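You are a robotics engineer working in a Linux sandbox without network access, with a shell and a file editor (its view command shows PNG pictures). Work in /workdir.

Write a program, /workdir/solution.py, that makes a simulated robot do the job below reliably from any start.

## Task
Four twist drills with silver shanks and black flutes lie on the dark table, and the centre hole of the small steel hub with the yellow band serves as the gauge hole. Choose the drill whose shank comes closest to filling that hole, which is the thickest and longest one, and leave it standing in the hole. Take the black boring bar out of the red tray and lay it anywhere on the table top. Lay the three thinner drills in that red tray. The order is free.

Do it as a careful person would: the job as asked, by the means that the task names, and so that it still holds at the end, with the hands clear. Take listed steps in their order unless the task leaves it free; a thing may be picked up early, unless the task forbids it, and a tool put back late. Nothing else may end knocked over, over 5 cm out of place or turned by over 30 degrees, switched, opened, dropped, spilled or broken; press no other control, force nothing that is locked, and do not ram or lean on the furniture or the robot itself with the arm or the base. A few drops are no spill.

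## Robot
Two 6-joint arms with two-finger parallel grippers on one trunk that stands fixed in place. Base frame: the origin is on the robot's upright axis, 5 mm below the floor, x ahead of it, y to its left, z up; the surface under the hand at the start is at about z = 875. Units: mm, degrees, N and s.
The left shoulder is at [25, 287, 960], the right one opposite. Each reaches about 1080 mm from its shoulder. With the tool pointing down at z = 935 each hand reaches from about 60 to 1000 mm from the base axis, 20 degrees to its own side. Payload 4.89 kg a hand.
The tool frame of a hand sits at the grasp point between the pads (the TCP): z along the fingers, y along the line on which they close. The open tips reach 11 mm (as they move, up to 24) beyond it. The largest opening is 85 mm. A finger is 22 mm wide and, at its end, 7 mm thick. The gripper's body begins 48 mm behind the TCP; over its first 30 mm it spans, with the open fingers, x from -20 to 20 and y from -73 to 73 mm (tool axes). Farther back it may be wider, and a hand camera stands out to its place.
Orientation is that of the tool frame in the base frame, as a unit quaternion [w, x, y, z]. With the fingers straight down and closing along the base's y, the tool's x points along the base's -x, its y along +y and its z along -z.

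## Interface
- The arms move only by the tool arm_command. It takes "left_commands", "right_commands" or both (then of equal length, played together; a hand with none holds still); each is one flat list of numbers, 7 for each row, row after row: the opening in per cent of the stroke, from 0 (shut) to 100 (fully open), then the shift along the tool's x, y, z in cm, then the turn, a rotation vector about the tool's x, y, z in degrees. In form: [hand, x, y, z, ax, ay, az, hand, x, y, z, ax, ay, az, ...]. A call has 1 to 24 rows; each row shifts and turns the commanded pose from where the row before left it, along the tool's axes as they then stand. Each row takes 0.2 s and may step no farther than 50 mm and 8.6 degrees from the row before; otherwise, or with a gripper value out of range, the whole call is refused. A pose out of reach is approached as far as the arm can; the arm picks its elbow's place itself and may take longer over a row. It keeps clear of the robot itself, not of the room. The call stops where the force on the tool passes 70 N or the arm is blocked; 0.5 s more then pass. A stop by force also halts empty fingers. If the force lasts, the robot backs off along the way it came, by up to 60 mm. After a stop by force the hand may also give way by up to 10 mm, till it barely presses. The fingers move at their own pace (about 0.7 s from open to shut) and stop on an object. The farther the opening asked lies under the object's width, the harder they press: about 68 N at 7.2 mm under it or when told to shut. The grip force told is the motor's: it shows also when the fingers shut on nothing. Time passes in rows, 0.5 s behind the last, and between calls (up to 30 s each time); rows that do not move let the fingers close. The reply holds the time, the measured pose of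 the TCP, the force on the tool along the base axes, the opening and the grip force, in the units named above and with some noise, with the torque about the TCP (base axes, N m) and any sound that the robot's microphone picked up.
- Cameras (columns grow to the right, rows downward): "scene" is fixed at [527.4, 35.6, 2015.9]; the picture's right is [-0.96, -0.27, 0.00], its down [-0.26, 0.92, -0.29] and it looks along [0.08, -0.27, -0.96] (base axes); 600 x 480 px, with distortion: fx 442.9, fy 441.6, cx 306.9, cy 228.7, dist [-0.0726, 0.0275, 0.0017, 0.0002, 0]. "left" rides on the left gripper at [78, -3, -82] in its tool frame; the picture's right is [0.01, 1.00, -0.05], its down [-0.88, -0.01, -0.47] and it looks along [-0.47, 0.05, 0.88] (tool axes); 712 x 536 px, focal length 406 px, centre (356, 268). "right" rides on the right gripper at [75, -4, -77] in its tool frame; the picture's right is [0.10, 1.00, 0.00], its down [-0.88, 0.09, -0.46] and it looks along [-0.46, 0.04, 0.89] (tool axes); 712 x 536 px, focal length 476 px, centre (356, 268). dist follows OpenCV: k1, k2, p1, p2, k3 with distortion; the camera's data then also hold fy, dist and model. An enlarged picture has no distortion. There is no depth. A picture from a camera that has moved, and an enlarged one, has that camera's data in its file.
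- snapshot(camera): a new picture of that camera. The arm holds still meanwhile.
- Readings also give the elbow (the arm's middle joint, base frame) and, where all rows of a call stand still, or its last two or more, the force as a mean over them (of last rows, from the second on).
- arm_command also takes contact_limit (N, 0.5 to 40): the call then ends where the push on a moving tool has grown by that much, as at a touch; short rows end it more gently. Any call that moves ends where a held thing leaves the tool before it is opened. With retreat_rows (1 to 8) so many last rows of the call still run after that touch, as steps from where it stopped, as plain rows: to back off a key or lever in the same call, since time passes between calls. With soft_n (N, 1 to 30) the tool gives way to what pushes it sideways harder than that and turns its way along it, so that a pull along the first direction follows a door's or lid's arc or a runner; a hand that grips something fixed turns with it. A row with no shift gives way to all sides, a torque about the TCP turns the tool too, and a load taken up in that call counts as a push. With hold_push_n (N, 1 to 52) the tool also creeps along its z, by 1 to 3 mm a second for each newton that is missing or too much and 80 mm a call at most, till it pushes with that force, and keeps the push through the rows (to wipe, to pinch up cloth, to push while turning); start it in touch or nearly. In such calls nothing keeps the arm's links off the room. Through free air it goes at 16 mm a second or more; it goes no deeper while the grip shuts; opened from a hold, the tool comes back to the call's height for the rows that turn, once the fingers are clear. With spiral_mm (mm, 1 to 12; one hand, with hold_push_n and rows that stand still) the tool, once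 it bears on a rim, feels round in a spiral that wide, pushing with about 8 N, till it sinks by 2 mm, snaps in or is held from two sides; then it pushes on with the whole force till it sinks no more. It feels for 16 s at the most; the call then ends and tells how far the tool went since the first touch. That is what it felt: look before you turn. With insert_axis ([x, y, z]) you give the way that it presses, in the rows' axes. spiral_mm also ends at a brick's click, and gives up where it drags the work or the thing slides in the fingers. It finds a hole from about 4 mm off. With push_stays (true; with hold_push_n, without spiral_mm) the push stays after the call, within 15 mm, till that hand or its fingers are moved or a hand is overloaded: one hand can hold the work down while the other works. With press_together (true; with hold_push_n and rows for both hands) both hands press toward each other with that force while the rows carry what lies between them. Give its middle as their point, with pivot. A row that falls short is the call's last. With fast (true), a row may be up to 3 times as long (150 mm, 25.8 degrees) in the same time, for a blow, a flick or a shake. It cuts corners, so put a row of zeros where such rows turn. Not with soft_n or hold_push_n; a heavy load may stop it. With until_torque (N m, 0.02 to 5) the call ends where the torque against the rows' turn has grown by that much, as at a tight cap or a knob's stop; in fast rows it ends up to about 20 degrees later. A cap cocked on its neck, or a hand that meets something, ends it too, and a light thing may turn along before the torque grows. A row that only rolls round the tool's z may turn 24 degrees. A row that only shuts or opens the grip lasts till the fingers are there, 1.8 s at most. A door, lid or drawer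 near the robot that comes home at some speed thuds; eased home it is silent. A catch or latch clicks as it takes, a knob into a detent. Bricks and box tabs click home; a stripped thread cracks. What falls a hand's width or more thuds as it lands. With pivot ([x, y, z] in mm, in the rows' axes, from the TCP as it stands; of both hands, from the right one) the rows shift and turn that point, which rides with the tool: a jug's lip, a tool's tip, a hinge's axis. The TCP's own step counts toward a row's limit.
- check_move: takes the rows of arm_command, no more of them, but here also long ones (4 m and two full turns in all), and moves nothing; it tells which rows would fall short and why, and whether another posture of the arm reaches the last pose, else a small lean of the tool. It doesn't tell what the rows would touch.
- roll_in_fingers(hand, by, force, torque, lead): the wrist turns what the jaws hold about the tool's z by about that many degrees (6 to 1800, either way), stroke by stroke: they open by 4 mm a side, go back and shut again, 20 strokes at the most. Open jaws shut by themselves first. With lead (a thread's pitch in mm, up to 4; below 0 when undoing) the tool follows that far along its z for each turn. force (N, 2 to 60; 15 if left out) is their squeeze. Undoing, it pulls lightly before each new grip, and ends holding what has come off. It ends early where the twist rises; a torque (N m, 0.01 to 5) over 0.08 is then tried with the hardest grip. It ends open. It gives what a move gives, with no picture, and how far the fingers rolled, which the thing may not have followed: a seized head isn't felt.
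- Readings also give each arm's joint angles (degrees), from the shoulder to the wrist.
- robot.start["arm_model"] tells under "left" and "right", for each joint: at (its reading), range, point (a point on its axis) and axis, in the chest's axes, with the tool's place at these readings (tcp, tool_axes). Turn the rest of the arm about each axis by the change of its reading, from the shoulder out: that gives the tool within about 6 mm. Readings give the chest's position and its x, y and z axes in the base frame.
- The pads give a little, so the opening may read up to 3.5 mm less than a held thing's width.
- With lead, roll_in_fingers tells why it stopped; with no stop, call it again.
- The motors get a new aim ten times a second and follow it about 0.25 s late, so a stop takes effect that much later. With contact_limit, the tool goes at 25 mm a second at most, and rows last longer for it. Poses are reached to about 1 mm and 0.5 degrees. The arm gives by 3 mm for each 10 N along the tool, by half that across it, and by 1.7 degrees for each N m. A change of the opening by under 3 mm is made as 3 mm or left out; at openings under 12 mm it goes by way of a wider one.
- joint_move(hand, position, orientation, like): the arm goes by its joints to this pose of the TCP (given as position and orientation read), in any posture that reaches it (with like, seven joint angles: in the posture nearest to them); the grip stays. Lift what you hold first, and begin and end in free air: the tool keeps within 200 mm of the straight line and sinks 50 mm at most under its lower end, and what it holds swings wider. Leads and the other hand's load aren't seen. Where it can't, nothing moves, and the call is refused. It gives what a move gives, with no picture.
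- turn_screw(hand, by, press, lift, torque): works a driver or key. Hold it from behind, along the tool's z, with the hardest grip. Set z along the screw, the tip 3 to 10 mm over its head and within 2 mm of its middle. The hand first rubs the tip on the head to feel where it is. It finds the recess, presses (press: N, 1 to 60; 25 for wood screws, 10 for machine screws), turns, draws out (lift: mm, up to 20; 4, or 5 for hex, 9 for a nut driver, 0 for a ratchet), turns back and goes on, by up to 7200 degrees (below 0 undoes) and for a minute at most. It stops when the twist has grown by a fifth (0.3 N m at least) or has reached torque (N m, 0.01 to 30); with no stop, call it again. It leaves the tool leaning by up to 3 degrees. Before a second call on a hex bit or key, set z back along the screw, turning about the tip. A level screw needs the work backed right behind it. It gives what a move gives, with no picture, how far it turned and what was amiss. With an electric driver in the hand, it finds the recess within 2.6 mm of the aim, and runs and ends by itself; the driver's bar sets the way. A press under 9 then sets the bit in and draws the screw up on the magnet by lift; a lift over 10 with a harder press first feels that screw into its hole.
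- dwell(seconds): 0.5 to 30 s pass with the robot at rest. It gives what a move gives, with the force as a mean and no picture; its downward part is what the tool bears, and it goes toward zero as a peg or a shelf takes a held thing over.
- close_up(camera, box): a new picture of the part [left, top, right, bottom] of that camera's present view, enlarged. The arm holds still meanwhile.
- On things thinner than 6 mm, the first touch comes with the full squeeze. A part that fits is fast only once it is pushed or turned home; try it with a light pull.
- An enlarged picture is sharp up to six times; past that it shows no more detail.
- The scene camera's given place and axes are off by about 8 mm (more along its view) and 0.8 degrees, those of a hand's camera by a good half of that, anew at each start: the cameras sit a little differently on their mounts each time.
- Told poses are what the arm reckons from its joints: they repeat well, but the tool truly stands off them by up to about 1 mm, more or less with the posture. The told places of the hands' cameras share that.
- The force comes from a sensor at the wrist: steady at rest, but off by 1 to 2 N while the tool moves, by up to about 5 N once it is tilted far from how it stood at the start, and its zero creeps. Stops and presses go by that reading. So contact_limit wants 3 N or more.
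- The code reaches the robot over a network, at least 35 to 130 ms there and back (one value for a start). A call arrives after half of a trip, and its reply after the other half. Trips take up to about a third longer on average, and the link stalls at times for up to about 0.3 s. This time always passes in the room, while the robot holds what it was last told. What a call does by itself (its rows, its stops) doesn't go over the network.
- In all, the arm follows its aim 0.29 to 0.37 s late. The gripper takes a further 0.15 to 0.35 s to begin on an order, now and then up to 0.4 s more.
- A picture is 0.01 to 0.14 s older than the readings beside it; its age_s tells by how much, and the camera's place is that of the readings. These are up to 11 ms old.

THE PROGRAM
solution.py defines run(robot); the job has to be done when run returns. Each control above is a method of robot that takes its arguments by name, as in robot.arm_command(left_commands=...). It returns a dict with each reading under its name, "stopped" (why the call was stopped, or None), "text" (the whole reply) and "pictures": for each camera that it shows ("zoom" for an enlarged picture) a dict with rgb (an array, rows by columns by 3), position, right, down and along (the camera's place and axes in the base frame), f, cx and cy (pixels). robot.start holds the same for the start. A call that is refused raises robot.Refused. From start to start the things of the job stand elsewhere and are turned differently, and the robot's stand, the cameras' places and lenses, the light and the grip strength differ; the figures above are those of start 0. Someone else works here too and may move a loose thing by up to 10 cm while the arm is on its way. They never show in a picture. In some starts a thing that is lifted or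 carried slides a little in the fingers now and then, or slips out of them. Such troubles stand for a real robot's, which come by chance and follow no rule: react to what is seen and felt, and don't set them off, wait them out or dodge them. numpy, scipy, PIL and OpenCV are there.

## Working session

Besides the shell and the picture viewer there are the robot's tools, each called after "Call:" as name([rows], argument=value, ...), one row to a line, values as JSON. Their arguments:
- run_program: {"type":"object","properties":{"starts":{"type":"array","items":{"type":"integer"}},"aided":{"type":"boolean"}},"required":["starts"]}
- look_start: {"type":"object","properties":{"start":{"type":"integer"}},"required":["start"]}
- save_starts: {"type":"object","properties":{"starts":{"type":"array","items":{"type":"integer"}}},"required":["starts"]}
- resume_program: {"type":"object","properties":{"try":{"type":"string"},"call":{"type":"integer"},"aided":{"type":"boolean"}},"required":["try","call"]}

Start 0 reads:
t: 0.0
left_position: [538.0, 154.4, 1132.5]
left_orientation: [0.0, 0.0, 1.0, 0.0]
left_ft_force: [0.0, 0.0, 0.0]
left_wrist_torque: [0.0, 0.0, 0.0]
left_gripper_width: 85.2
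left_gripper_force: 0.2
left_joint angles: [14.9, 5.2, 0.0, 86.1, 91.3, 90.0, 14.8]
left_elbow: [94.9, 403.1, 1382.8]
right_position: [631.3, -390.3, 1108.6]
right_orientation: [0.0, 0.0, 1.0, 0.0]
right_ft_force: [0.0, 0.0, 0.0]
right_wrist_torque: [0.0, 0.0, 0.0]
right_gripper_width: 85.2
right_gripper_force: 0.1
right_joint angles: [-10.6, 8.9, 0.0, 85.4, 94.2, 90.0, -10.6]
right_elbow: [126.1, -424.9, 1380.1]
chest position: [-0.0, 0.0, 959.8]
chest axes: [[1.0, -0.0001, 0.0], [0.0001, 1.0, 0.0], [0.0, 0.0, 1.0]]
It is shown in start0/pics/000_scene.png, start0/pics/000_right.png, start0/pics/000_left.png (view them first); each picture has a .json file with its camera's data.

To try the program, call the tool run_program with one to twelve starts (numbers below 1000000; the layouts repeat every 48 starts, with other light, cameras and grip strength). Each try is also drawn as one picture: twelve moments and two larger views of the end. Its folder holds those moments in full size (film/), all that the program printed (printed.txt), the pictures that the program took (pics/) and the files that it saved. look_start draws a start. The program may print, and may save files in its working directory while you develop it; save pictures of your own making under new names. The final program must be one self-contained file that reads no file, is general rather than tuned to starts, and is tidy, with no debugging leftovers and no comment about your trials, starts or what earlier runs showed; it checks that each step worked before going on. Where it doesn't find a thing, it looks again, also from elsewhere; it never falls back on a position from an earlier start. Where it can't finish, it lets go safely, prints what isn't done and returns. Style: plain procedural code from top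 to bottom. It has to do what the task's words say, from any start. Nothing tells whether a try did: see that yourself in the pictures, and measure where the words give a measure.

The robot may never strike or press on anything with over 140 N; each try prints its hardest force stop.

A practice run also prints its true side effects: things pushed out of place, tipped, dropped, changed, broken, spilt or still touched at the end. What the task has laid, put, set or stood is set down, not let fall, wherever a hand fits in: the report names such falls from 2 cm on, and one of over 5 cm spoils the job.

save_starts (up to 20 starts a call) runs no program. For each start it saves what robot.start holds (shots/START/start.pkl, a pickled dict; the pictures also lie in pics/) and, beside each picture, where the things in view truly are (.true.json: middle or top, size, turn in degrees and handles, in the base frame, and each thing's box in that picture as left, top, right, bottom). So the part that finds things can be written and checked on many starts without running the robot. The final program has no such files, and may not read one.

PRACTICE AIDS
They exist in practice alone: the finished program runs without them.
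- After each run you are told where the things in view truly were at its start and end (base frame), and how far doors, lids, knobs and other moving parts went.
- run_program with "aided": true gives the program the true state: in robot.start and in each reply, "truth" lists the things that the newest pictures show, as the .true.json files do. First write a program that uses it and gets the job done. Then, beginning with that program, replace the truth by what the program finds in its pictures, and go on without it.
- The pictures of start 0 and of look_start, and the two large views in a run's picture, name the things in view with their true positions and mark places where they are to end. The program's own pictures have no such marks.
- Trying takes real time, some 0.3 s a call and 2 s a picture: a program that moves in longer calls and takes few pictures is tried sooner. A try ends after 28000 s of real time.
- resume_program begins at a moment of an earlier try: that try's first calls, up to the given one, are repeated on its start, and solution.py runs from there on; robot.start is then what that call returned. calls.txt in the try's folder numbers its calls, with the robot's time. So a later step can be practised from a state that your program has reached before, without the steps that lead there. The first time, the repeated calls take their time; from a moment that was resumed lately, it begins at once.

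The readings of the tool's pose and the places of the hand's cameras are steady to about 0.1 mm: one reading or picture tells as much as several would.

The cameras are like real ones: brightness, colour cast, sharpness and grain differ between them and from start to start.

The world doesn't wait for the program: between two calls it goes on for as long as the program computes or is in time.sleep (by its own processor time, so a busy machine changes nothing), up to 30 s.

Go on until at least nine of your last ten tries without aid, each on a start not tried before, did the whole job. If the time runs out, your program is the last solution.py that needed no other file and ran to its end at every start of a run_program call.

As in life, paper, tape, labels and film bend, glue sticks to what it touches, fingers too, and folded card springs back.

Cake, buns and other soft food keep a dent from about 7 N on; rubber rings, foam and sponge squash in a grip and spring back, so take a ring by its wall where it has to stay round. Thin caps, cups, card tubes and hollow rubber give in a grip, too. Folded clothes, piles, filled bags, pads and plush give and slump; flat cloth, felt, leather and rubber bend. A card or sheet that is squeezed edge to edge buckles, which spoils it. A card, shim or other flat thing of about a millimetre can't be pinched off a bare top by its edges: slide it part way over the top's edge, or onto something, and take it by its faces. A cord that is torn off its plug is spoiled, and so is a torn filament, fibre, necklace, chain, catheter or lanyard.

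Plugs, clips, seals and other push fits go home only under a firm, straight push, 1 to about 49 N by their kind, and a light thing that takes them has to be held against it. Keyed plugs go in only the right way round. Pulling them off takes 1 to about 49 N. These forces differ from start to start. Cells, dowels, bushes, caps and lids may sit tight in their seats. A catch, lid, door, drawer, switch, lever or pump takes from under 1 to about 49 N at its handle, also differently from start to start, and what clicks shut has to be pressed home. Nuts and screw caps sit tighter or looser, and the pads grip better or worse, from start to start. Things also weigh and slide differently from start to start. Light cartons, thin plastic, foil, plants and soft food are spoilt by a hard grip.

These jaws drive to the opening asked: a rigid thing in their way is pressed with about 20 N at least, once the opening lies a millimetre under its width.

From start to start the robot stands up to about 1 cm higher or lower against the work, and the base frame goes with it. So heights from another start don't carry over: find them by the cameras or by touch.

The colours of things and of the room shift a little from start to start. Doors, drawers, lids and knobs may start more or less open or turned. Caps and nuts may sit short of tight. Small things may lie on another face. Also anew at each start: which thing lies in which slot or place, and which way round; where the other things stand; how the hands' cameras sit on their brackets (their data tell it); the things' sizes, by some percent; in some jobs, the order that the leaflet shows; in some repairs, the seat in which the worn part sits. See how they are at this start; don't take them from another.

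```bash
cd /workdir; ls -laR . | head -50; cat start0/pics/*.json; nproc; free -g; python3 -c "import cv2, numpy, scipy; print(cv2.__version__, numpy.__version__, scipy.__version__)"; python3 --version
```

```text
.:
total 16
drwxr-xr-x  4 agent agent 4096 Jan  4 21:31 .
drwxr-xr-x 22 root  root  4096 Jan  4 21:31 ..
drwxr-xr-x  2 agent agent 4096 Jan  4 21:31 pics
drwxr-xr-x  3 agent agent 4096 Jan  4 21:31 start0

./pics:
total 8
drwxr-xr-x 2 agent agent 4096 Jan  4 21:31 .
drwxr-xr-x 4 agent agent 4096 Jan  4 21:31 ..

./start0:
total 12
drwxr-xr-x 3 agent agent 4096 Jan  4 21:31 .
drwxr-xr-x 4 agent agent 4096 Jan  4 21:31 ..
drwxr-xr-x 2 agent agent 4096 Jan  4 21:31 pics

./start0/pics:
total 1536
drwxr-xr-x 2 agent agent   4096 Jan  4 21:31 .
drwxr-xr-x 3 agent agent   4096 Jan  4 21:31 ..
-rw-r--r-- 1 agent agent    196 Jan  1  1970 000_left.json
-rw-r--r-- 1 agent agent 590013 Jan  1  1970 000_left.png
-rw-r--r-- 1 agent agent    198 Jan  1  1970 000_right.json
-rw-r--r-- 1 agent agent 495809 Jan  1  1970 000_right.png
-rw-r--r-- 1 agent agent    274 Jan  1  1970 000_scene.json
-rw-r--r-- 1 agent agent 457624 Jan  1  1970 000_scene.png
{"position": [460.2, 152.5, 1214.2], "right": [-0.0133, 0.9986, 0.0518], "down": [0.8824, -0.0126, 0.4704], "along": [0.4704, 0.052, -0.8809], "f": 406.2, "cx": 356.0, "cy": 268.0, "age_s": 0.102}{"position": [555.9, -394.7, 1186.7], "right": [-0.0971, 0.9953, -0.0031], "down": [0.8819, 0.0874, 0.4633], "along": [0.4613, 0.0423, -0.8862], "f": 475.8, "cx": 356.0, "cy": 268.0, "age_s": 0.118}{"position": [527.4, 35.6, 2015.9], "right": [-0.9627, -0.2706, 0.0], "down": [-0.2594, 0.9226, -0.2856], "along": [0.0773, -0.2749, -0.9584], "f": 442.9, "cx": 306.9, "cy": 228.7, "fy": 441.6, "dist": [-0.0726, 0.0275, 0.0017, 0.0002, 0], "model":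 "radial", "age_s": 0.109}2
               total        used        free      shared  buff/cache   available
Mem:               3           0           3           0           0           3
Swap:              0           0           0
4.12.0 2.3.5 1.16.1
Python 3.13.15
```

View /workdir/start0/pics/000_scene.png

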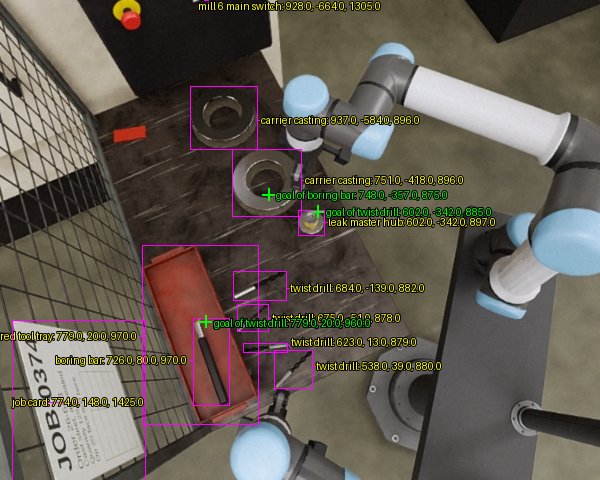

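View /workdir/start0/pics/000_right.png

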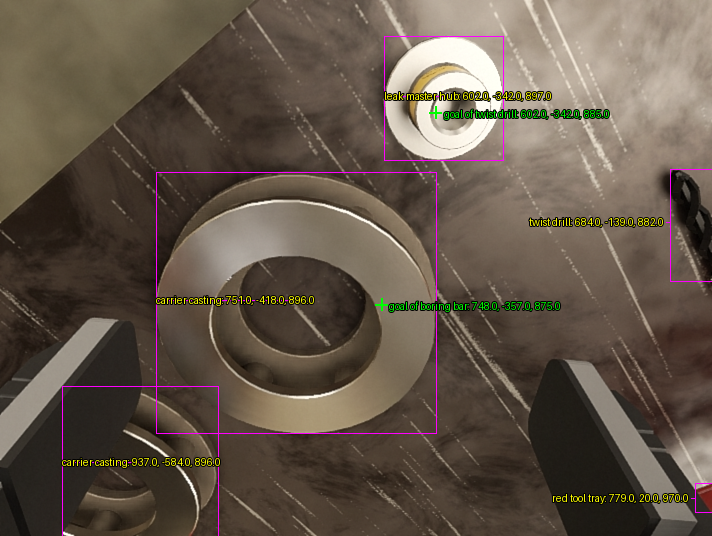

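View /workdir/start0/pics/000_left.png

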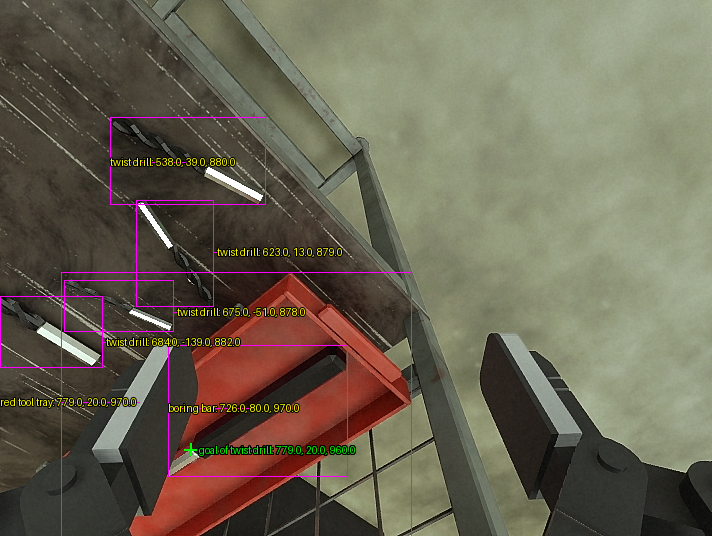

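Call:
save_starts(starts=[0,1,2,3,4,5,6,7,8,9,10,11,12,13,14,15,16,17,18,19])

```text
shots/0: start.pkl, pics/000_scene.true.json, pics/000_right.true.json, pics/000_left.true.json
shots/1: start.pkl, pics/000_scene.true.json, pics/000_right.true.json, pics/000_left.true.json
shots/2: start.pkl, pics/000_scene.true.json, pics/000_right.true.json, pics/000_left.true.json
shots/3: start.pkl, pics/000_scene.true.json, pics/000_right.true.json, pics/000_left.true.json
shots/4: start.pkl, pics/000_scene.true.json, pics/000_right.true.json, pics/000_left.true.json
shots/5: start.pkl, pics/000_scene.true.json, pics/000_right.true.json, pics/000_left.true.json
shots/6: start.pkl, pics/000_scene.true.json, pics/000_right.true.json, pics/000_left.true.json
shots/7: start.pkl, pics/000_scene.true.json, pics/000_right.true.json, pics/000_left.true.json
shots/8: start.pkl, pics/000_scene.true.json, pics/000_right.true.json, pics/000_left.true.json
shots/9: start.pkl, pics/000_scene.true.json, pics/000_right.true.json, pics/000_left.true.json
shots/10: start.pkl, pics/000_scene.true.json, pics/000_right.true.json, pics/000_left.true.json
shots/11: start.pkl, pics/000_scene.true.json, pics/000_right.true.json, pics/000_left.true.json
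shots/12: start.pkl, pics/000_scene.true.json, pics/000_right.true.json, pics/000_left.true.json
shots/13: start.pkl, pics/000_scene.true.json, pics/000_right.true.json, pics/000_left.true.json
shots/14: start.pkl, pics/000_scene.true.json, pics/000_right.true.json, pics/000_left.true.json
shots/15: start.pkl, pics/000_scene.true.json, pics/000_right.true.json, pics/000_left.true.json
shots/16: start.pkl, pics/000_scene.true.json, pics/000_right.true.json, pics/000_left.true.json
shots/17: start.pkl, pics/000_scene.true.json, pics/000_right.true.json, pics/000_left.true.json
shots/18: start.pkl, pics/000_scene.true.json, pics/000_right.true.json, pics/000_left.true.json
shots/19: start.pkl, pics/000_scene.true.json, pics/000_right.true.json, pics/000_left.true.json
```

Call:
save_starts(starts=[20,21,22,23,24,25,26,27,28,29,30,31,32,33,34,35,36,37,38,39])

```text
shots/20: start.pkl, pics/000_scene.true.json, pics/000_right.true.json, pics/000_left.true.json
shots/21: start.pkl, pics/000_scene.true.json, pics/000_right.true.json, pics/000_left.true.json
shots/22: start.pkl, pics/000_scene.true.json, pics/000_right.true.json, pics/000_left.true.json
shots/23: start.pkl, pics/000_scene.true.json, pics/000_right.true.json, pics/000_left.true.json
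shots/24: start.pkl, pics/000_scene.true.json, pics/000_right.true.json, pics/000_left.true.json
shots/25: start.pkl, pics/000_scene.true.json, pics/000_right.true.json, pics/000_left.true.json
shots/26: start.pkl, pics/000_scene.true.json, pics/000_right.true.json, pics/000_left.true.json
shots/27: start.pkl, pics/000_scene.true.json, pics/000_right.true.json, pics/000_left.true.json
shots/28: start.pkl, pics/000_scene.true.json, pics/000_right.true.json, pics/000_left.true.json
shots/29: start.pkl, pics/000_scene.true.json, pics/000_right.true.json, pics/000_left.true.json
shots/30: start.pkl, pics/000_scene.true.json, pics/000_right.true.json, pics/000_left.true.json
shots/31: start.pkl, pics/000_scene.true.json, pics/000_right.true.json, pics/000_left.true.json
shots/32: start.pkl, pics/000_scene.true.json, pics/000_right.true.json, pics/000_left.true.json
shots/33: start.pkl, pics/000_scene.true.json, pics/000_right.true.json, pics/000_left.true.json
shots/34: start.pkl, pics/000_scene.true.json, pics/000_right.true.json, pics/000_left.true.json
shots/35: start.pkl, pics/000_scene.true.json, pics/000_right.true.json, pics/000_left.true.json
shots/36: start.pkl, pics/000_scene.true.json, pics/000_right.true.json, pics/000_left.true.json
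shots/37: start.pkl, pics/000_scene.true.json, pics/000_right.true.json, pics/000_left.true.json
shots/38: start.pkl, pics/000_scene.true.json, pics/000_right.true.json, pics/000_left.true.json
shots/39: start.pkl, pics/000_scene.true.json, pics/000_right.true.json, pics/000_left.true.json
```

Call:
save_starts(starts=[40,41,42,43,44,45,46,47])

```text
shots/40: start.pkl, pics/000_scene.true.json, pics/000_right.true.json, pics/000_left.true.json
shots/41: start.pkl, pics/000_scene.true.json, pics/000_right.true.json, pics/000_left.true.json
shots/42: start.pkl, pics/000_scene.true.json, pics/000_right.true.json, pics/000_left.true.json
shots/43: start.pkl, pics/000_scene.true.json, pics/000_right.true.json, pics/000_left.true.json
shots/44: start.pkl, pics/000_scene.true.json, pics/000_right.true.json, pics/000_left.true.json
shots/45: start.pkl, pics/000_scene.true.json, pics/000_right.true.json, pics/000_left.true.json
shots/46: start.pkl, pics/000_scene.true.json, pics/000_right.true.json, pics/000_left.true.json
shots/47: start.pkl, pics/000_scene.true.json, pics/000_right.true.json, pics/000_left.true.json
```

```bash
cd /workdir; ls -R shots/0; cat shots/0/pics/*.true.json; python3 -c "
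import pickle,pprint
s=pickle.load(open('shots/0/start.pkl','rb'))
for k,v in s.items():
    if k=='pictures':
        for c,p in v.items():
            print(c,{a:(b if a!='rgb' else (b.shape,b.dtype)) for a,b in p.items()})
    else: print(k); pprint.pprint(v,width=160)
"; pip list 2>/dev/null
```

```text
shots/0:
pics
start.pkl

shots/0/pics:
000_left.json
000_left.png
000_left.true.json
000_right.json
000_right.png
000_right.true.json
000_scene.json
000_scene.png
000_scene.true.json
{"time_s": 0.0, "things": [{"name": "boring bar", "centre": [726.0, 80.0, 970.0], "size": [198.0, 20.0, 20.0], "yaw": -51.0, "tilt": 0, "foot_top_z": [960.0, 979.0], "box": [168, 345, 347, 476]}, {"name": "bay 7 table", "top": [748.0, -357.0, 875.0], "size": [380.0, 920.0], "yaw": -139.0}, {"name": "twist drill", "centre": [538.0, 39.0, 880.0], "size": [124.0, 13.0, 11.0], "yaw": -120.0, "tilt": 0, "foot_top_z": [875.0, 886.0], "box": [110, 117, 265, 204]}, {"name": "red tool tray", "top": [779.0, 20.0, 960.0], "size": [374.0, 124.0], "yaw": -49.0}, {"name": "twist drill", "centre": [623.0, 13.0, 879.0], "size": [112.0, 10.0, 9.0], "yaw": 23.0, "tilt": 0, "foot_top_z": [875.0, 884.0], "box": [136, 200, 213, 306]}, {"name": "twist drill", "centre": [675.0, -51.0, 878.0], "size": [100.0, 8.0, 7.0], "yaw": -122.0, "tilt": 0, "foot_top_z": [875.0, 882.0], "box": [64, 280, 173, 331]}, {"name": "twist drill", "centre": [684.0, -139.0, 882.0], "size": [148.0, 17.0, 15.0], "yaw": -137.0, "tilt": 0, "foot_top_z": [875.0, 889.0], "box": [0, 296, 102, 367]}, {"name": "hub bore", "top": [602.0, -342.0, 885.0], "size": [20.0, 20.0], "yaw": 143.0}, {"name": "leak master hub", "centre": [602.0, -342.0, 897.0], "size": [70.0, 70.0, 45.0], "yaw": 121.0, "tilt": 0, "foot_top_z": [875.0, 920.0]}, {"name":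 "carrier casting", "centre": [751.0, -418.0, 896.0], "size": [190.0, 190.0, 43.0], "yaw": -26.0, "tilt": 0, "foot_top_z": [875.0, 918.0]}, {"name": "red tool tray", "centre": [779.0, 20.0, 970.0], "size": [414.0, 140.0, 28.0], "yaw": -49.0, "tilt": 0, "foot_top_z": [956.0, 984.0], "box": [61, 272, 411, 536]}, {"name": "job card", "centre": [774.0, 148.0, 1425.0], "size": [190.0, 240.0, 1.0], "yaw": -49.0, "tilt": 90, "foot_top_z": [1305.0, 1545.0]}, {"name": "carrier casting", "centre": [937.0, -584.0, 896.0], "size": [190.0, 190.0, 43.0], "yaw": -126.0, "tilt": 0, "foot_top_z": [875.0, 918.0]}, {"name": "mill 6 main switch", "centre": [928.0, -664.0, 1305.0], "handles": [[922.0, -658.0, 1305.0]], "moves": "turns", "axis": [0.65, -0.76, 0.0], "pivot": [934.0, -672.0, 1305.0], "now": 90.0, "shut_open": [0.0, 90.0]}]}{"time_s": 0.0, "things": [{"name": "boring bar", "centre": [726.0, 80.0, 970.0], "size": [198.0, 20.0, 20.0], "yaw": -51.0, "tilt": 0, "foot_top_z": [960.0, 979.0]}, {"name": "bay 7 table", "top": [748.0, -357.0, 875.0], "size": [380.0, 920.0], "yaw": -139.0}, {"name": "twist drill", "centre": [538.0, 39.0, 880.0], "size": [124.0, 13.0, 11.0], "yaw": -120.0, "tilt": 0, "foot_top_z": [875.0, 886.0]}, {"name": "red tool tray", "top": [779.0, 20.0, 960.0], "size": [374.0, 124.0], "yaw": -49.0}, {"name": "twist drill", "centre": [623.0, 13.0, 879.0], "size": [112.0, 10.0, 9.0], "yaw": 23.0, "tilt": 0, "foot_top_z": [875.0, 884.0]}, {"name": "twist drill", "centre": [675.0, -51.0, 878.0], "size": [100.0, 8.0, 7.0], "yaw": -122.0, "tilt": 0, "foot_top_z": [875.0, 882.0]}, {"name": "twist drill", "centre": [684.0, -139.0, 882.0], "size": [148.0, 17.0, 15.0], "yaw": -137.0, "tilt": 0, "foot_top_z": [875.0, 889.0], "box": [670, 169, 712, 281]}, {"name": "hub bore", "top":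 [602.0, -342.0, 885.0], "size": [20.0, 20.0], "yaw": 143.0}, {"name": "leak master hub", "centre": [602.0, -342.0, 897.0], "size": [70.0, 70.0, 45.0], "yaw": 121.0, "tilt": 0, "foot_top_z": [875.0, 920.0], "box": [384, 36, 503, 160]}, {"name": "carrier casting", "centre": [751.0, -418.0, 896.0], "size": [190.0, 190.0, 43.0], "yaw": -26.0, "tilt": 0, "foot_top_z": [875.0, 918.0], "box": [156, 172, 436, 433]}, {"name": "red tool tray", "centre": [779.0, 20.0, 970.0], "size": [414.0, 140.0, 28.0], "yaw": -49.0, "tilt": 0, "foot_top_z": [956.0, 984.0], "box": [695, 483, 712, 512]}, {"name": "job card", "centre": [774.0, 148.0, 1425.0], "size": [190.0, 240.0, 1.0], "yaw": -49.0, "tilt": 90, "foot_top_z": [1305.0, 1545.0]}, {"name": "carrier casting", "centre": [937.0, -584.0, 896.0], "size": [190.0, 190.0, 43.0], "yaw": -126.0, "tilt": 0, "foot_top_z": [875.0, 918.0], "box": [62, 386, 218, 536]}, {"name": "mill 6 main switch", "centre": [928.0, -664.0, 1305.0], "handles": [[922.0, -658.0, 1305.0]], "moves": "turns", "axis": [0.65, -0.76, 0.0], "pivot": [934.0, -672.0, 1305.0], "now": 90.0, "shut_open": [0.0, 90.0]}]}{"time_s": 0.0, "things": [{"name": "boring bar", "centre": [726.0, 80.0, 970.0], "size": [198.0, 20.0, 20.0], "yaw": -51.0, "tilt": 0, "foot_top_z": [960.0, 979.0], "box": [193, 318, 229, 405]}, {"name": "bay 7 table", "top": [748.0, -357.0, 875.0], "size": [380.0, 920.0], "yaw": -139.0}, {"name": "twist drill", "centre": [538.0, 39.0, 880.0], "size": [124.0, 13.0, 11.0], "yaw": -120.0, "tilt": 0, "foot_top_z": [875.0, 886.0], "box": [274, 350, 312, 388]}, {"name": "red tool tray", "top": [779.0, 20.0, 960.0], "size": [374.0, 124.0], "yaw": -49.0}, {"name": "twist drill", "centre": [623.0, 13.0, 879.0], "size": [112.0, 10.0, 9.0], "yaw": 23.0, "tilt": 0, "foot_top_z":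 [875.0, 884.0], "box": [243, 343, 287, 352]}, {"name": "twist drill", "centre": [675.0, -51.0, 878.0], "size": [100.0, 8.0, 7.0], "yaw": -122.0, "tilt": 0, "foot_top_z": [875.0, 882.0], "box": [237, 304, 268, 331]}, {"name": "twist drill", "centre": [684.0, -139.0, 882.0], "size": [148.0, 17.0, 15.0], "yaw": -137.0, "tilt": 0, "foot_top_z": [875.0, 889.0], "box": [233, 271, 286, 300]}, {"name": "hub bore", "top": [602.0, -342.0, 885.0], "size": [20.0, 20.0], "yaw": 143.0}, {"name": "leak master hub", "centre": [602.0, -342.0, 897.0], "size": [70.0, 70.0, 45.0], "yaw": 121.0, "tilt": 0, "foot_top_z": [875.0, 920.0], "box": [298, 210, 324, 235]}, {"name": "carrier casting", "centre": [751.0, -418.0, 896.0], "size": [190.0, 190.0, 43.0], "yaw": -26.0, "tilt": 0, "foot_top_z": [875.0, 918.0], "box": [232, 149, 301, 216]}, {"name": "red tool tray", "centre": [779.0, 20.0, 970.0], "size": [414.0, 140.0, 28.0], "yaw": -49.0, "tilt": 0, "foot_top_z": [956.0, 984.0], "box": [142, 245, 258, 424]}, {"name": "job card", "centre": [774.0, 148.0, 1425.0], "size": [190.0, 240.0, 1.0], "yaw": -49.0, "tilt": 90, "foot_top_z": [1305.0, 1545.0], "box": [12, 320, 145, 486]}, {"name": "carrier casting", "centre": [937.0, -584.0, 896.0], "size": [190.0, 190.0, 43.0], "yaw": -126.0, "tilt": 0, "foot_top_z": [875.0, 918.0], "box": [190, 86, 257, 149]}, {"name": "mill 6 main switch", "centre": [928.0, -664.0, 1305.0], "handles": [[922.0, -658.0, 1305.0]], "moves": "turns", "axis": [0.65, -0.76, 0.0], "pivot": [934.0, -672.0, 1305.0], "now": 90.0, "shut_open": [0.0, 90.0], "box": [198, -26, 218, -1]}]}stopped
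None
text
('t: 0.0\n'
 'left_position: [538.0, 154.4, 1132.5]\n'
 'left_orientation: [0.0, 0.0, 1.0, 0.0]\n'
 'left_ft_force: [0.0, 0.0, 0.0]\n'
 'left_wrist_torque: [0.0, 0.0, 0.0]\n'
 'left_gripper_width: 85.2\n'
 'left_gripper_force: 0.2\n'
 'left_joint angles: [14.9, 5.2, 0.0, 86.1, 91.3, 90.0, 14.8]\n'
 'left_elbow: [94.9, 403.1, 1382.8]\n'
 'right_position: [631.3, -390.3, 1108.6]\n'
 'right_orientation: [0.0, 0.0, 1.0, 0.0]\n'
 'right_ft_force: [0.0, 0.0, 0.0]\n'
 'right_wrist_torque: [0.0, 0.0, 0.0]\n'
 'right_gripper_width: 85.2\n'
 'right_gripper_force: 0.1\n'
 'right_joint angles: [-10.6, 8.9, 0.0, 85.4, 94.2, 90.0, -10.6]\n'
 'right_elbow: [126.1, -424.9, 1380.1]\n'
 'chest position: [-0.0, 0.0, 959.8]\n'
 'chest axes: [[1.0, -0.0001, 0.0], [0.0001, 1.0, 0.0], [0.0, 0.0, 1.0]]')
t
0.0
left_position
[538.0, 154.4, 1132.5]
left_orientation
[0.0, 0.0, 1.0, 0.0]
left_ft_force
[0.0, 0.0, 0.0]
left_wrist_torque
[0.0, 0.0, 0.0]
left_gripper_width
85.2
left_gripper_force
0.2
left_joint angles
[14.9, 5.2, 0.0, 86.1, 91.3, 90.0, 14.8]
left_elbow
[94.9, 403.1, 1382.8]
right_position
[631.3, -390.3, 1108.6]
right_orientation
[0.0, 0.0, 1.0, 0.0]
right_ft_force
[0.0, 0.0, 0.0]
right_wrist_torque
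[0.0, 0.0, 0.0]
right_gripper_width
85.2
right_gripper_force
0.1
right_joint angles
[-10.6, 8.9, 0.0, 85.4, 94.2, 90.0, -10.6]
right_elbow
[126.1, -424.9, 1380.1]
chest position
[-0.0, 0.0, 959.8]
chest axes
[[1.0, -0.0001, 0.0], [0.0001, 1.0, 0.0], [0.0, 0.0, 1.0]]
scene {'position': array([ 527.4,   35.6, 2015.9]), 'right': array([-0.9627, -0.2706,  0.    ]), 'down': array([-0.2594,  0.9226, -0.2856]), 'along': array([ 0.0773, -0.2749, -0.9584]), 'f': 442.9, 'cx': 306.9, 'cy': 228.7, 'fy': 441.6, 'dist': array([-0.0726,  0.0275,  0.0017,  0.0002,  0.    ]), 'model': 'radial', 'age_s': 0.109, 'rgb': ((480, 600, 3), dtype('uint8'))}
right {'position': array([ 555.9, -394.7, 1186.7]), 'right': array([-0.0971,  0.9953, -0.0031]), 'down': array([0.8819, 0.0874, 0.4633]), 'along': array([ 0.4613,  0.0423, -0.8862]), 'f': 475.8, 'cx': 356.0, 'cy': 268.0, 'age_s': 0.118, 'rgb': ((536, 712, 3), dtype('uint8'))}
left {'position': array([ 460.2,  152.5, 1214.2]), 'right': array([-0.0133,  0.9986,  0.0518]), 'down': array([ 0.8824, -0.0126,  0.4704]), 'along': array([ 0.4704,  0.052 , -0.8809]), 'f': 406.2, 'cx': 356.0, 'cy': 268.0, 'age_s': 0.102, 'rgb': ((536, 712, 3), dtype('uint8'))}
arm_model
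{'left': {'at': [14.87, 5.17, 0.0, 86.11, 91.27, 90.0, 14.83],
          'axis': [[0.0, 0.0, -1.0],
                   [0.2566, 0.9665, 0.0],
                   [0.0, 0.0, 0.0],
                   [0.2566, 0.9665, 0.0],
                   [-0.2566, -0.9665, 0.0],
                   [0.9665, -0.2566, -0.0001],
                   [0.0001, -0.0001, 1.0]],
          'point': [[60.0, 420.0, 0.0],
                    [24.6, 286.6, 0.0],
                    [24.6, 286.6, 0.0],
                    [95.2, 403.4, 423.3],
                    [474.0, 302.8, 414.6],
                    [441.4, 180.1, 414.6],
                    [538.0, 154.4, 314.5]],
          'range': [[-170.0, 170.0], [-95.0, 112.0], [0.0, 0.0], [2.0, 164.0], [-66.0, 273.0], [-170.0, 170.0], [-175.0, 175.0]],
          'slides': [False, False, False, False, False, False, False],
          'tcp': [538.0, 154.5, 172.5],
          'tool_axes': [[-1.0, 0.0007, 0.0001], [0.0007, 1.0, 0.0001], [-0.0001, 0.0001, -1.0]]},
 'right': {'at': [-10.57, 8.87, 0.0, 85.4, 94.24, 89.98, -10.61],
           'axis': [[0.0, 0.0, 1.0],
                    [0.1835, 0.983, 0.0],
                    [0.0, 0.0, 0.0],
                    [0.1835, 0.983, 0.0],
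                    [-0.1835, -0.983, 0.0],
                    [-0.983, 0.1835, 0.0006],
                    [-0.0005, 0.0005, -1.0]],
           'point': [[60.0, -420.0, 0.0],
                     [85.3, -284.3, 0.0],
                     [85.3, -284.3, 0.0],
                     [125.7, -425.2, 419.9],
                     [510.0, -496.9, 390.7],
                     [533.3, -372.0, 390.7],
                     [631.6, -390.3, 290.7]],
           'range': [[-170.0, 170.0], [-95.0, 112.0], [0.0, 0.0], [2.0, 164.0], [-66.0, 273.0], [-170.0, 170.0], [-175.0, 175.0]],
           'slides': [False, False, False, False, False, False, False],
           'tcp': [631.5, -390.2, 148.6],
           'tool_axes': [[-1.0, -0.0007, 0.0005], [-0.0007, 1.0, 0.0005], [-0.0005, 0.0005, -1.0]]}}
```

```bash
cd /workdir; mkdir -p dev view; cat > dev/mont.py <<'E'
import cv2,numpy as np,sys
def mont(ims,cols,out,scale=1):
    h=max(i.shape[0] for i in ims); w=max(i.shape[1] for i in ims)
    rows=(len(ims)+cols-1)//cols
    M=np.zeros((rows*h,cols*w,3),np.uint8)
    for k,i in enumerate(ims):
        if i.ndim==2: i=cv2.cvtColor(i,cv2.COLOR_GRAY2BGR)
        M[k//cols*h:k//cols*h+i.shape[0],k%cols*w:k%cols*w+i.shape[1]]=i
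    if scale!=1: M=cv2.resize(M,None,fx=scale,fy=scale,interpolation=cv2.INTER_AREA if scale<1 else cv2.INTER_CUBIC)
    cv2.imwrite(out,M)
if __name__=='__main__':
    out=sys.argv[1]; cols=int(sys.argv[2]); sc=float(sys.argv[3])
    ims=[]
    for f in sys.argv[4:]:
        i=cv2.imread(f); cv2.putText(i,f[-40:],(5,18),0,0.55,(0,255,255),1); ims.append(i)
    mont(ims,cols,out,sc)
E
python3 dev/mont.py view/a.png 3 1 shots/{1,2,3,4,5,6,7,8,9}/pics/000_scene.png
```

```text
(no output)
```

View /workdir/view/a.png

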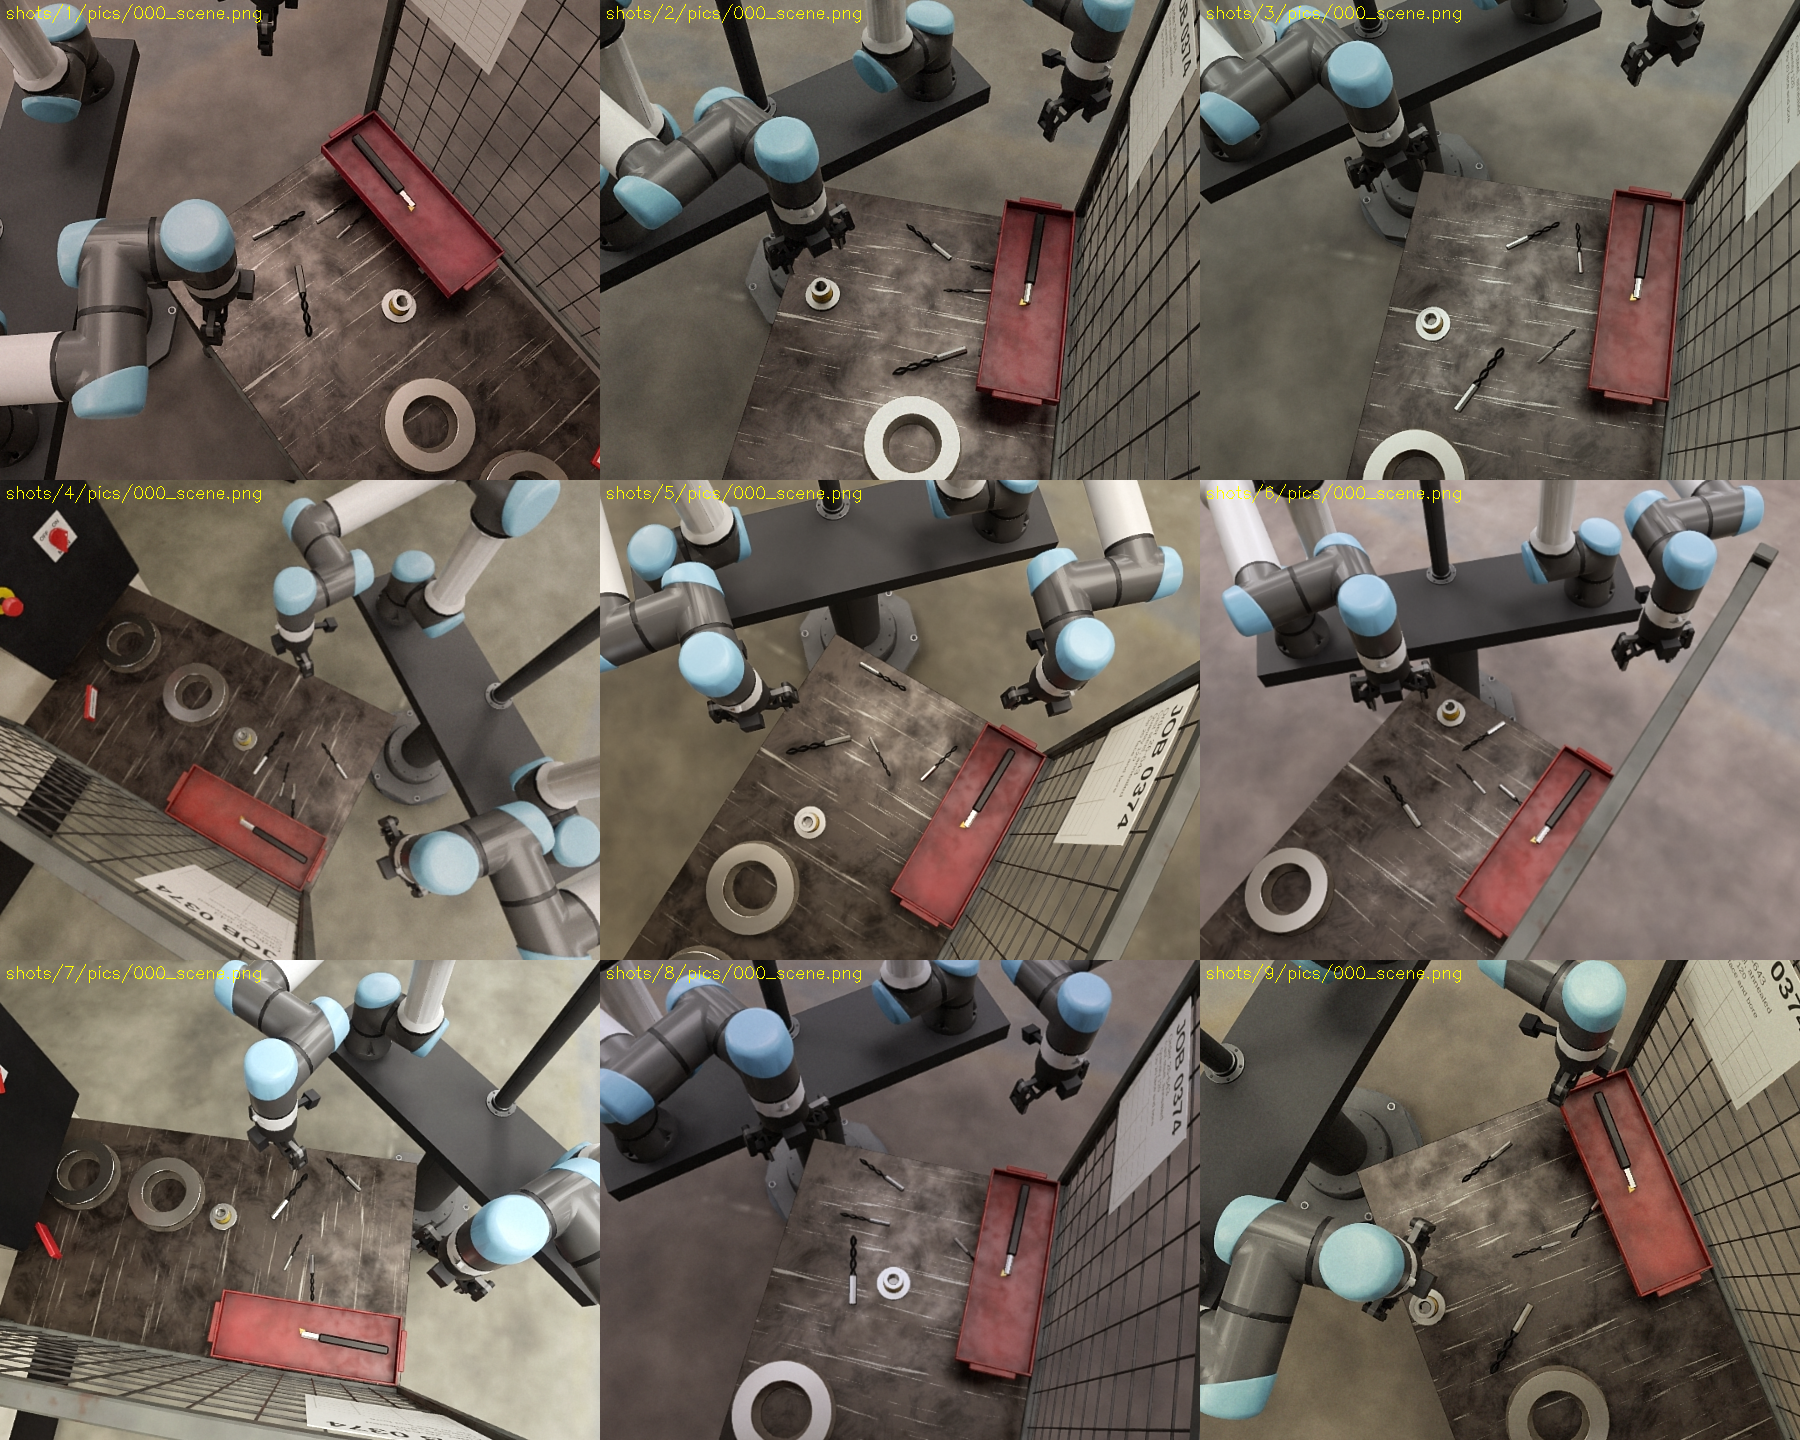

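```bash
cd /workdir; cat > dev/stats.py <<'E'
import json,pickle,numpy as np
np.set_printoptions(precision=0,suppress=True,linewidth=200)
for s in range(48):
    T=json.load(open(f'shots/{s}/pics/000_scene.true.json'))['things']
    st=pickle.load(open(f'shots/{s}/start.pkl','rb'))
    g=lambda n,k:[t for t in T if t['name']==n and k in t]
    tab=g('bay 7 table','top')[0]; tr=g('red tool tray','top')[0]; trb=g('red tool tray','centre')[0]
    a=np.radians(tr['yaw']); u=np.array([np.cos(a),np.sin(a)]); 
    if u[0]<0: u=-u
    v=np.array([-u[1],u[0]])
    o=np.array(tr['top'][:2])
    L=lambda p:np.array([(np.array(p[:2])-o)@u,(np.array(p[:2])-o)@v])
    ya=np.degrees(np.arctan2(u[1],u[0]))
    b=g('boring bar','centre')[0]; h=g('leak master hub','centre')[0]; hb=g('hub bore','top')[0]
    print(s,'tray',np.array(tr['top']),round(ya),np.array(trb['size']),'tab',L(tab['top']),tab['top'][2],np.array(tab['size']),'bar',L(b['centre']),round(b['yaw']-ya),np.array(b['size']),'hub',L(h['centre']),np.array(h['size']),hb['size'][0],hb['top'][2]-tab['top'][2])
    print('     ',[ (L(d['centre']).round().tolist(),round((d['yaw']-ya+180)%360-180),[int(x) for x in d['size']]) for d in sorted(g('twist drill','centre'),key=lambda d:d['size'][0])])
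E
python3 dev/stats.py
```

```text
0 tray [779.  20. 960.] -49 [414. 140.  28.] tab [ 264. -271.] 875.0 [380. 920.] bar [-80.  -1.] -2 [198.  20.  20.] hub [ 157. -371.] [70. 70. 45.] 20.0 10.0
      [([-15.0, -125.0], -73, [100, 8, 7]), ([-97.0, -122.0], 72, [112, 10, 9]), ([-172.0, -169.0], -71, [124, 13, 11]), ([58.0, -176.0], -88, [148, 17, 15])]
1 tray [836.  75. 963.] -48 [414. 140.  28.] tab [ 264. -272.] 878.0 [380. 920.] bar [-80.   1.] -2 [192.  19.  19.] hub [ 142. -131.] [70. 70. 45.] 20.0 10.0
      [([-51.0, -88.0], 95, [100, 8, 7]), ([-96.0, -93.0], 87, [112, 10, 9]), ([-141.0, -215.0], 82, [124, 13, 11]), ([19.0, -274.0], -29, [148, 17, 15])]
2 tray [751. 189. 959.] -44 [414. 140.  28.] tab [ 268. -268.] 874.0 [380. 920.] bar [-80.  -1.] -2 [198.  20.  20.] hub [  40. -394.] [70. 70. 45.] 20.0 10.0
      [([-30.0, -112.0], -80, [100, 8, 7]), ([-83.0, -61.0], -93, [112, 10, 9]), ([-126.0, -212.0], -121, [124, 13, 11]), ([132.0, -159.0], -59, [148, 17, 15])]
3 tray [879. 159. 952.] -39 [414. 140.  28.] tab [ 267. -268.] 867.0 [380. 920.] bar [-80.  -0.] -2 [195.  19.  19.] hub [ 111. -377.] [70. 70. 45.] 20.0 10.0
      [([109.0, -130.0], 142, [100, 8, 7]), ([-101.0, -117.0], -168, [112, 10, 9]), ([-111.0, -214.0], 127, [124, 13, 11]), ([201.0, -264.0], 154, [148, 17, 15])]
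4 tray [778.  60. 946.] -52 [414. 140.  28.] tab [ 267. -268.] 861.0 [380. 920.] bar [-80.   0.] -2 [192.  19.  19.] hub [ 138. -203.] [70. 70. 45.] 20.0 10.0
      [([-19.0, -158.0], -75, [100, 8, 7]), ([-73.0, -109.0], 116, [112, 10, 9]), ([-117.0, -269.0], -29, [124, 13, 11]), ([57.0, -202.0], -96, [148, 17, 15])]
5 tray [794.  97. 956.] -46 [414. 140.  28.] tab [ 267. -269.] 871.0 [380. 920.] bar [-80.  -1.] -2 [185.  19.  19.] hub [ 173. -288.] [70. 70. 45.] 20.0 10.0
      [([-29.0, -235.0], 59, [100, 8, 7]), ([-85.0, -114.0], 165, [112, 10, 9]), ([-188.0, -324.0], 91, [124, 13, 11]), ([21.0, -364.0], -45, [148, 17, 15])]
6 tray [797.  74. 965.] -47 [414. 140.  28.] tab [ 263. -272.] 880.0 [380. 920.] bar [-80.   1.] -2 [190.  19.  19.] hub [-152. -352.] [70. 70. 45.] 20.0 10.0
      [([-46.0, -216.0], -103, [100, 8, 7]), ([-62.0, -96.0], 83, [112, 10, 9]), ([-148.0, -252.0], -19, [124, 13, 11]), ([87.0, -310.0], -109, [148, 17, 15])]
7 tray [780. 122. 960.] -49 [414. 140.  28.] tab [ 264. -271.] 875.0 [380. 920.] bar [-79.   0.] -2 [186.  19.  19.] hub [ 250. -257.] [70. 70. 45.] 20.0 10.0
      [([61.0, -193.0], -108, [100, 8, 7]), ([7.0, -138.0], 98, [112, 10, 9]), ([-36.0, -413.0], -39, [124, 13, 11]), ([91.0, -335.0], -119, [148, 17, 15])]
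8 tray [762. 168. 954.] -39 [414. 140.  28.] tab [ 264. -272.] 869.0 [380. 920.] bar [-80.   1.] -2 [193.  19.  19.] hub [  62. -218.] [70. 70. 45.] 20.0 10.0
      [([-32.0, -73.0], 53, [100, 8, 7]), ([-61.0, -311.0], -90, [112, 10, 9]), ([-171.0, -301.0], -115, [124, 13, 11]), ([52.0, -306.0], -166, [148, 17, 15])]
9 tray [780. 150. 946.] -40 [414. 140.  28.] tab [ 266. -270.] 861.0 [380. 920.] bar [-80.  -0.] -2 [188.  19.  19.] hub [  70. -436.] [70. 70. 45.] 20.0 10.0
      [([47.0, -204.0], -94, [100, 8, 7]), ([22.0, -84.0], -59, [112, 10, 9]), ([-146.0, -231.0], -72, [124, 13, 11]), ([183.0, -310.0], -52, [148, 17, 15])]
10 tray [768.  74. 952.] -49 [414. 140.  28.] tab [ 265. -269.] 867.0 [380. 920.] bar [-79.   0.] -2 [196.  20.  20.] hub [-157. -278.] [70. 70. 45.] 20.0 10.0
      [([-12.0, -80.0], -77, [100, 8, 7]), ([-95.0, -103.0], -100, [112, 10, 9]), ([-184.0, -133.0], -153, [124, 13, 11]), ([90.0, -106.0], -27, [148, 17, 15])]
11 tray [767. 148. 962.] -43 [414. 140.  28.] tab [ 262. -272.] 877.0 [380. 920.] bar [-80.   1.] -2 [190.  19.  19.] hub [ 102. -388.] [70. 70. 45.] 20.0 10.0
      [([-62.0, -164.0], 111, [100, 8, 7]), ([-163.0, -117.0], 157, [112, 10, 9]), ([-195.0, -271.0], 92, [124, 13, 11]), ([42.0, -256.0], -34, [148, 17, 15])]
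12 tray [794.  82. 959.] -48 [414. 140.  28.] tab [ 265. -271.] 874.0 [380. 920.] bar [-80.  -1.] -2 [195.  20.  20.] hub [ 125. -242.] [70. 70. 45.] 20.0 10.0
      [([-32.0, -55.0], -93, [100, 8, 7]), ([-111.0, -77.0], 125, [112, 10, 9]), ([-176.0, -122.0], 80, [124, 13, 11]), ([93.0, -94.0], -178, [148, 17, 15])]
13 tray [436. 654. 957.] 4 [414. 140.  28.] tab [ 266. -268.] 872.0 [380. 920.] bar [-80.  -0.] -2 [197.  20.  20.] hub [ -95. -343.] [70. 70. 45.] 20.0 10.0
      [([-14.0, -81.0], -106, [100, 8, 7]), ([-109.0, -153.0], 47, [112, 10, 9]), ([-195.0, -128.0], 92, [124, 13, 11]), ([140.0, -259.0], -124, [148, 17, 15])]
14 tray [ 715. -332.  946.] -83 [414. 140.  28.] tab [ 263. -272.] 861.0 [380. 920.] bar [-81.   1.] -2 [193.  19.  19.] hub [-110. -267.] [70. 70. 45.] 20.0 10.0
      [([-13.0, -38.0], -108, [100, 8, 7]), ([-84.0, -162.0], 17, [112, 10, 9]), ([-180.0, -66.0], -101, [124, 13, 11]), ([52.0, -213.0], -164, [148, 17, 15])]
15 tray [760. 165. 945.] -38 [414. 140.  28.] tab [ 265. -270.] 860.0 [380. 920.] bar [-80.  -0.] -2 [197.  20.  20.] hub [ -62. -378.] [70. 70. 45.] 20.0 10.0
      [([61.0, -173.0], 149, [100, 8, 7]), ([13.0, -101.0], -154, [112, 10, 9]), ([-144.0, -279.0], -91, [124, 13, 11]), ([134.0, -357.0], -102, [148, 17, 15])]
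16 tray [779. 213. 956.] -44 [414. 140.  28.] tab [ 265. -270.] 871.0 [380. 920.] bar [-81.  -0.] -2 [189.  19.  19.] hub [ -73. -388.] [70. 70. 45.] 20.0 10.0
      [([-43.0, -245.0], 11, [100, 8, 7]), ([-89.0, -168.0], -8, [112, 10, 9]), ([-184.0, -394.0], 85, [124, 13, 11]), ([1.0, -320.0], 164, [148, 17, 15])]
17 tray [779.  76. 947.] -42 [414. 140.  28.] tab [ 265. -270.] 862.0 [380. 920.] bar [-81.  -0.] -2 [199.  20.  20.] hub [ -35. -325.] [70. 70. 45.] 20.0 10.0
      [([-26.0, -91.0], -97, [100, 8, 7]), ([-126.0, -96.0], -111, [112, 10, 9]), ([-184.0, -234.0], -37, [124, 13, 11]), ([85.0, -118.0], 54, [148, 17, 15])]
18 tray [774. 113. 957.] -49 [414. 140.  28.] tab [ 264. -271.] 872.0 [380. 920.] bar [-79.   0.] -2 [188.  19.  19.] hub [-186. -205.] [70. 70. 45.] 20.0 10.0
      [([-21.0, -38.0], -75, [100, 8, 7]), ([-113.0, -94.0], -91, [112, 10, 9]), ([-185.0, -78.0], -123, [124, 13, 11]), ([133.0, -125.0], -133, [148, 17, 15])]
19 tray [792.  88. 956.] -51 [414. 140.  28.] tab [ 265. -270.] 871.0 [380. 920.] bar [-80.  -1.] -2 [194.  19.  19.] hub [ 217. -363.] [70. 70. 45.] 20.0 10.0
      [([61.0, -75.0], 151, [100, 8, 7]), ([23.0, -203.0], -155, [112, 10, 9]), ([-58.0, -340.0], 27, [124, 13, 11]), ([99.0, -302.0], -66, [148, 17, 15])]
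20 tray [775. 213. 963.] -39 [414. 140.  28.] tab [ 264. -271.] 878.0 [380. 920.] bar [-80.  -0.] -2 [197.  20.  20.] hub [-188. -324.] [70. 70. 45.] 20.0 10.0
      [([74.0, -99.0], 132, [100, 8, 7]), ([-89.0, -151.0], -140, [112, 10, 9]), ([-166.0, -191.0], -88, [124, 13, 11]), ([128.0, -263.0], 10, [148, 17, 15])]
21 tray [753. 135. 951.] -39 [414. 140.  28.] tab [ 265. -269.] 866.0 [380. 920.] bar [-80.  -0.] -2 [196.  20.  20.] hub [ 231. -415.] [70. 70. 45.] 20.0 10.0
      [([2.0, -91.0], 22, [100, 8, 7]), ([-82.0, -159.0], 109, [112, 10, 9]), ([-144.0, -301.0], 151, [124, 13, 11]), ([110.0, -249.0], 123, [148, 17, 15])]
22 tray [769.  71. 958.] -45 [414. 140.  28.] tab [ 267. -269.] 874.0 [380. 920.] bar [-80.  -1.] -2 [198.  20.  20.] hub [ 162. -107.] [70. 70. 45.] 20.0 9.0
      [([-48.0, -98.0], -35, [100, 8, 7]), ([-153.0, -84.0], -150, [112, 10, 9]), ([-182.0, -214.0], -47, [124, 13, 11]), ([36.0, -112.0], 72, [148, 17, 15])]
23 tray [836.  20. 959.] -52 [414. 140.  28.] tab [ 267. -269.] 874.0 [380. 920.] bar [-80.  -1.] -2 [194.  19.  19.] hub [  25. -241.] [70. 70. 45.] 20.0 10.0
      [([-28.0, -63.0], -85, [100, 8, 7]), ([-88.0, -70.0], -83, [112, 10, 9]), ([-125.0, -302.0], -66, [124, 13, 11]), ([54.0, -102.0], -85, [148, 17, 15])]
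24 tray [ 697. -368.  949.] -83 [414. 140.  28.] tab [ 264. -272.] 864.0 [380. 920.] bar [-80.  -0.] -2 [195.  19.  19.] hub [  87. -423.] [70. 70. 45.] 20.0 10.0
      [([-30.0, -71.0], -96, [100, 8, 7]), ([-83.0, -78.0], -83, [112, 10, 9]), ([-165.0, -228.0], -62, [124, 13, 11]), ([89.0, -104.0], -169, [148, 17, 15])]
25 tray [762. 185. 948.] -43 [414. 140.  28.] tab [ 264. -272.] 863.0 [380. 920.] bar [-80.   1.] -2 [188.  19.  19.] hub [-177. -290.] [70. 70. 45.] 20.0 10.0
      [([-56.0, -96.0], -55, [100, 8, 7]), ([-105.0, -138.0], -97, [112, 10, 9]), ([-177.0, -158.0], -90, [124, 13, 11]), ([83.0, -202.0], 70, [148, 17, 15])]
26 tray [842. 147. 945.] -44 [414. 140.  28.] tab [ 265. -269.] 860.0 [380. 920.] bar [-80.   1.] -2 [190.  19.  19.] hub [ 165. -299.] [70. 70. 45.] 20.0 10.0
      [([-21.0, -72.0], -103, [100, 8, 7]), ([-118.0, -84.0], 99, [112, 10, 9]), ([-167.0, -96.0], -97, [124, 13, 11]), ([49.0, -278.0], -142, [148, 17, 15])]
27 tray [883.  72. 965.] -48 [414. 140.  28.] tab [ 265. -269.] 880.0 [380. 920.] bar [-80.   1.] -2 [196.  20.  20.] hub [   8. -310.] [70. 70. 45.] 20.0 10.0
      [([-23.0, -85.0], -18, [100, 8, 7]), ([-110.0, -137.0], 106, [112, 10, 9]), ([-138.0, -278.0], -38, [124, 13, 11]), ([134.0, -149.0], 92, [148, 17, 15])]
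28 tray [757.  20. 954.] -48 [414. 140.  28.] tab [ 265. -269.] 869.0 [380. 920.] bar [-80.   1.] -2 [190.  19.  19.] hub [ -13. -338.] [70. 70. 45.] 20.0 10.0
      [([2.0, -93.0], -91, [100, 8, 7]), ([-95.0, -74.0], 140, [112, 10, 9]), ([-138.0, -270.0], -104, [124, 13, 11]), ([73.0, -213.0], -92, [148, 17, 15])]Traceback (most recent call last):
  File "/workdir/dev/stats.py", line 14, in <module>
    b=g('boring bar','centre')[0]; h=g('leak master hub','centre')[0]; hb=g('hub bore','top')[0]
                                     ~~~~~~~~~~~~~~~~~~~~~~~~~~~~~^^^
IndexError: list index out of range
```

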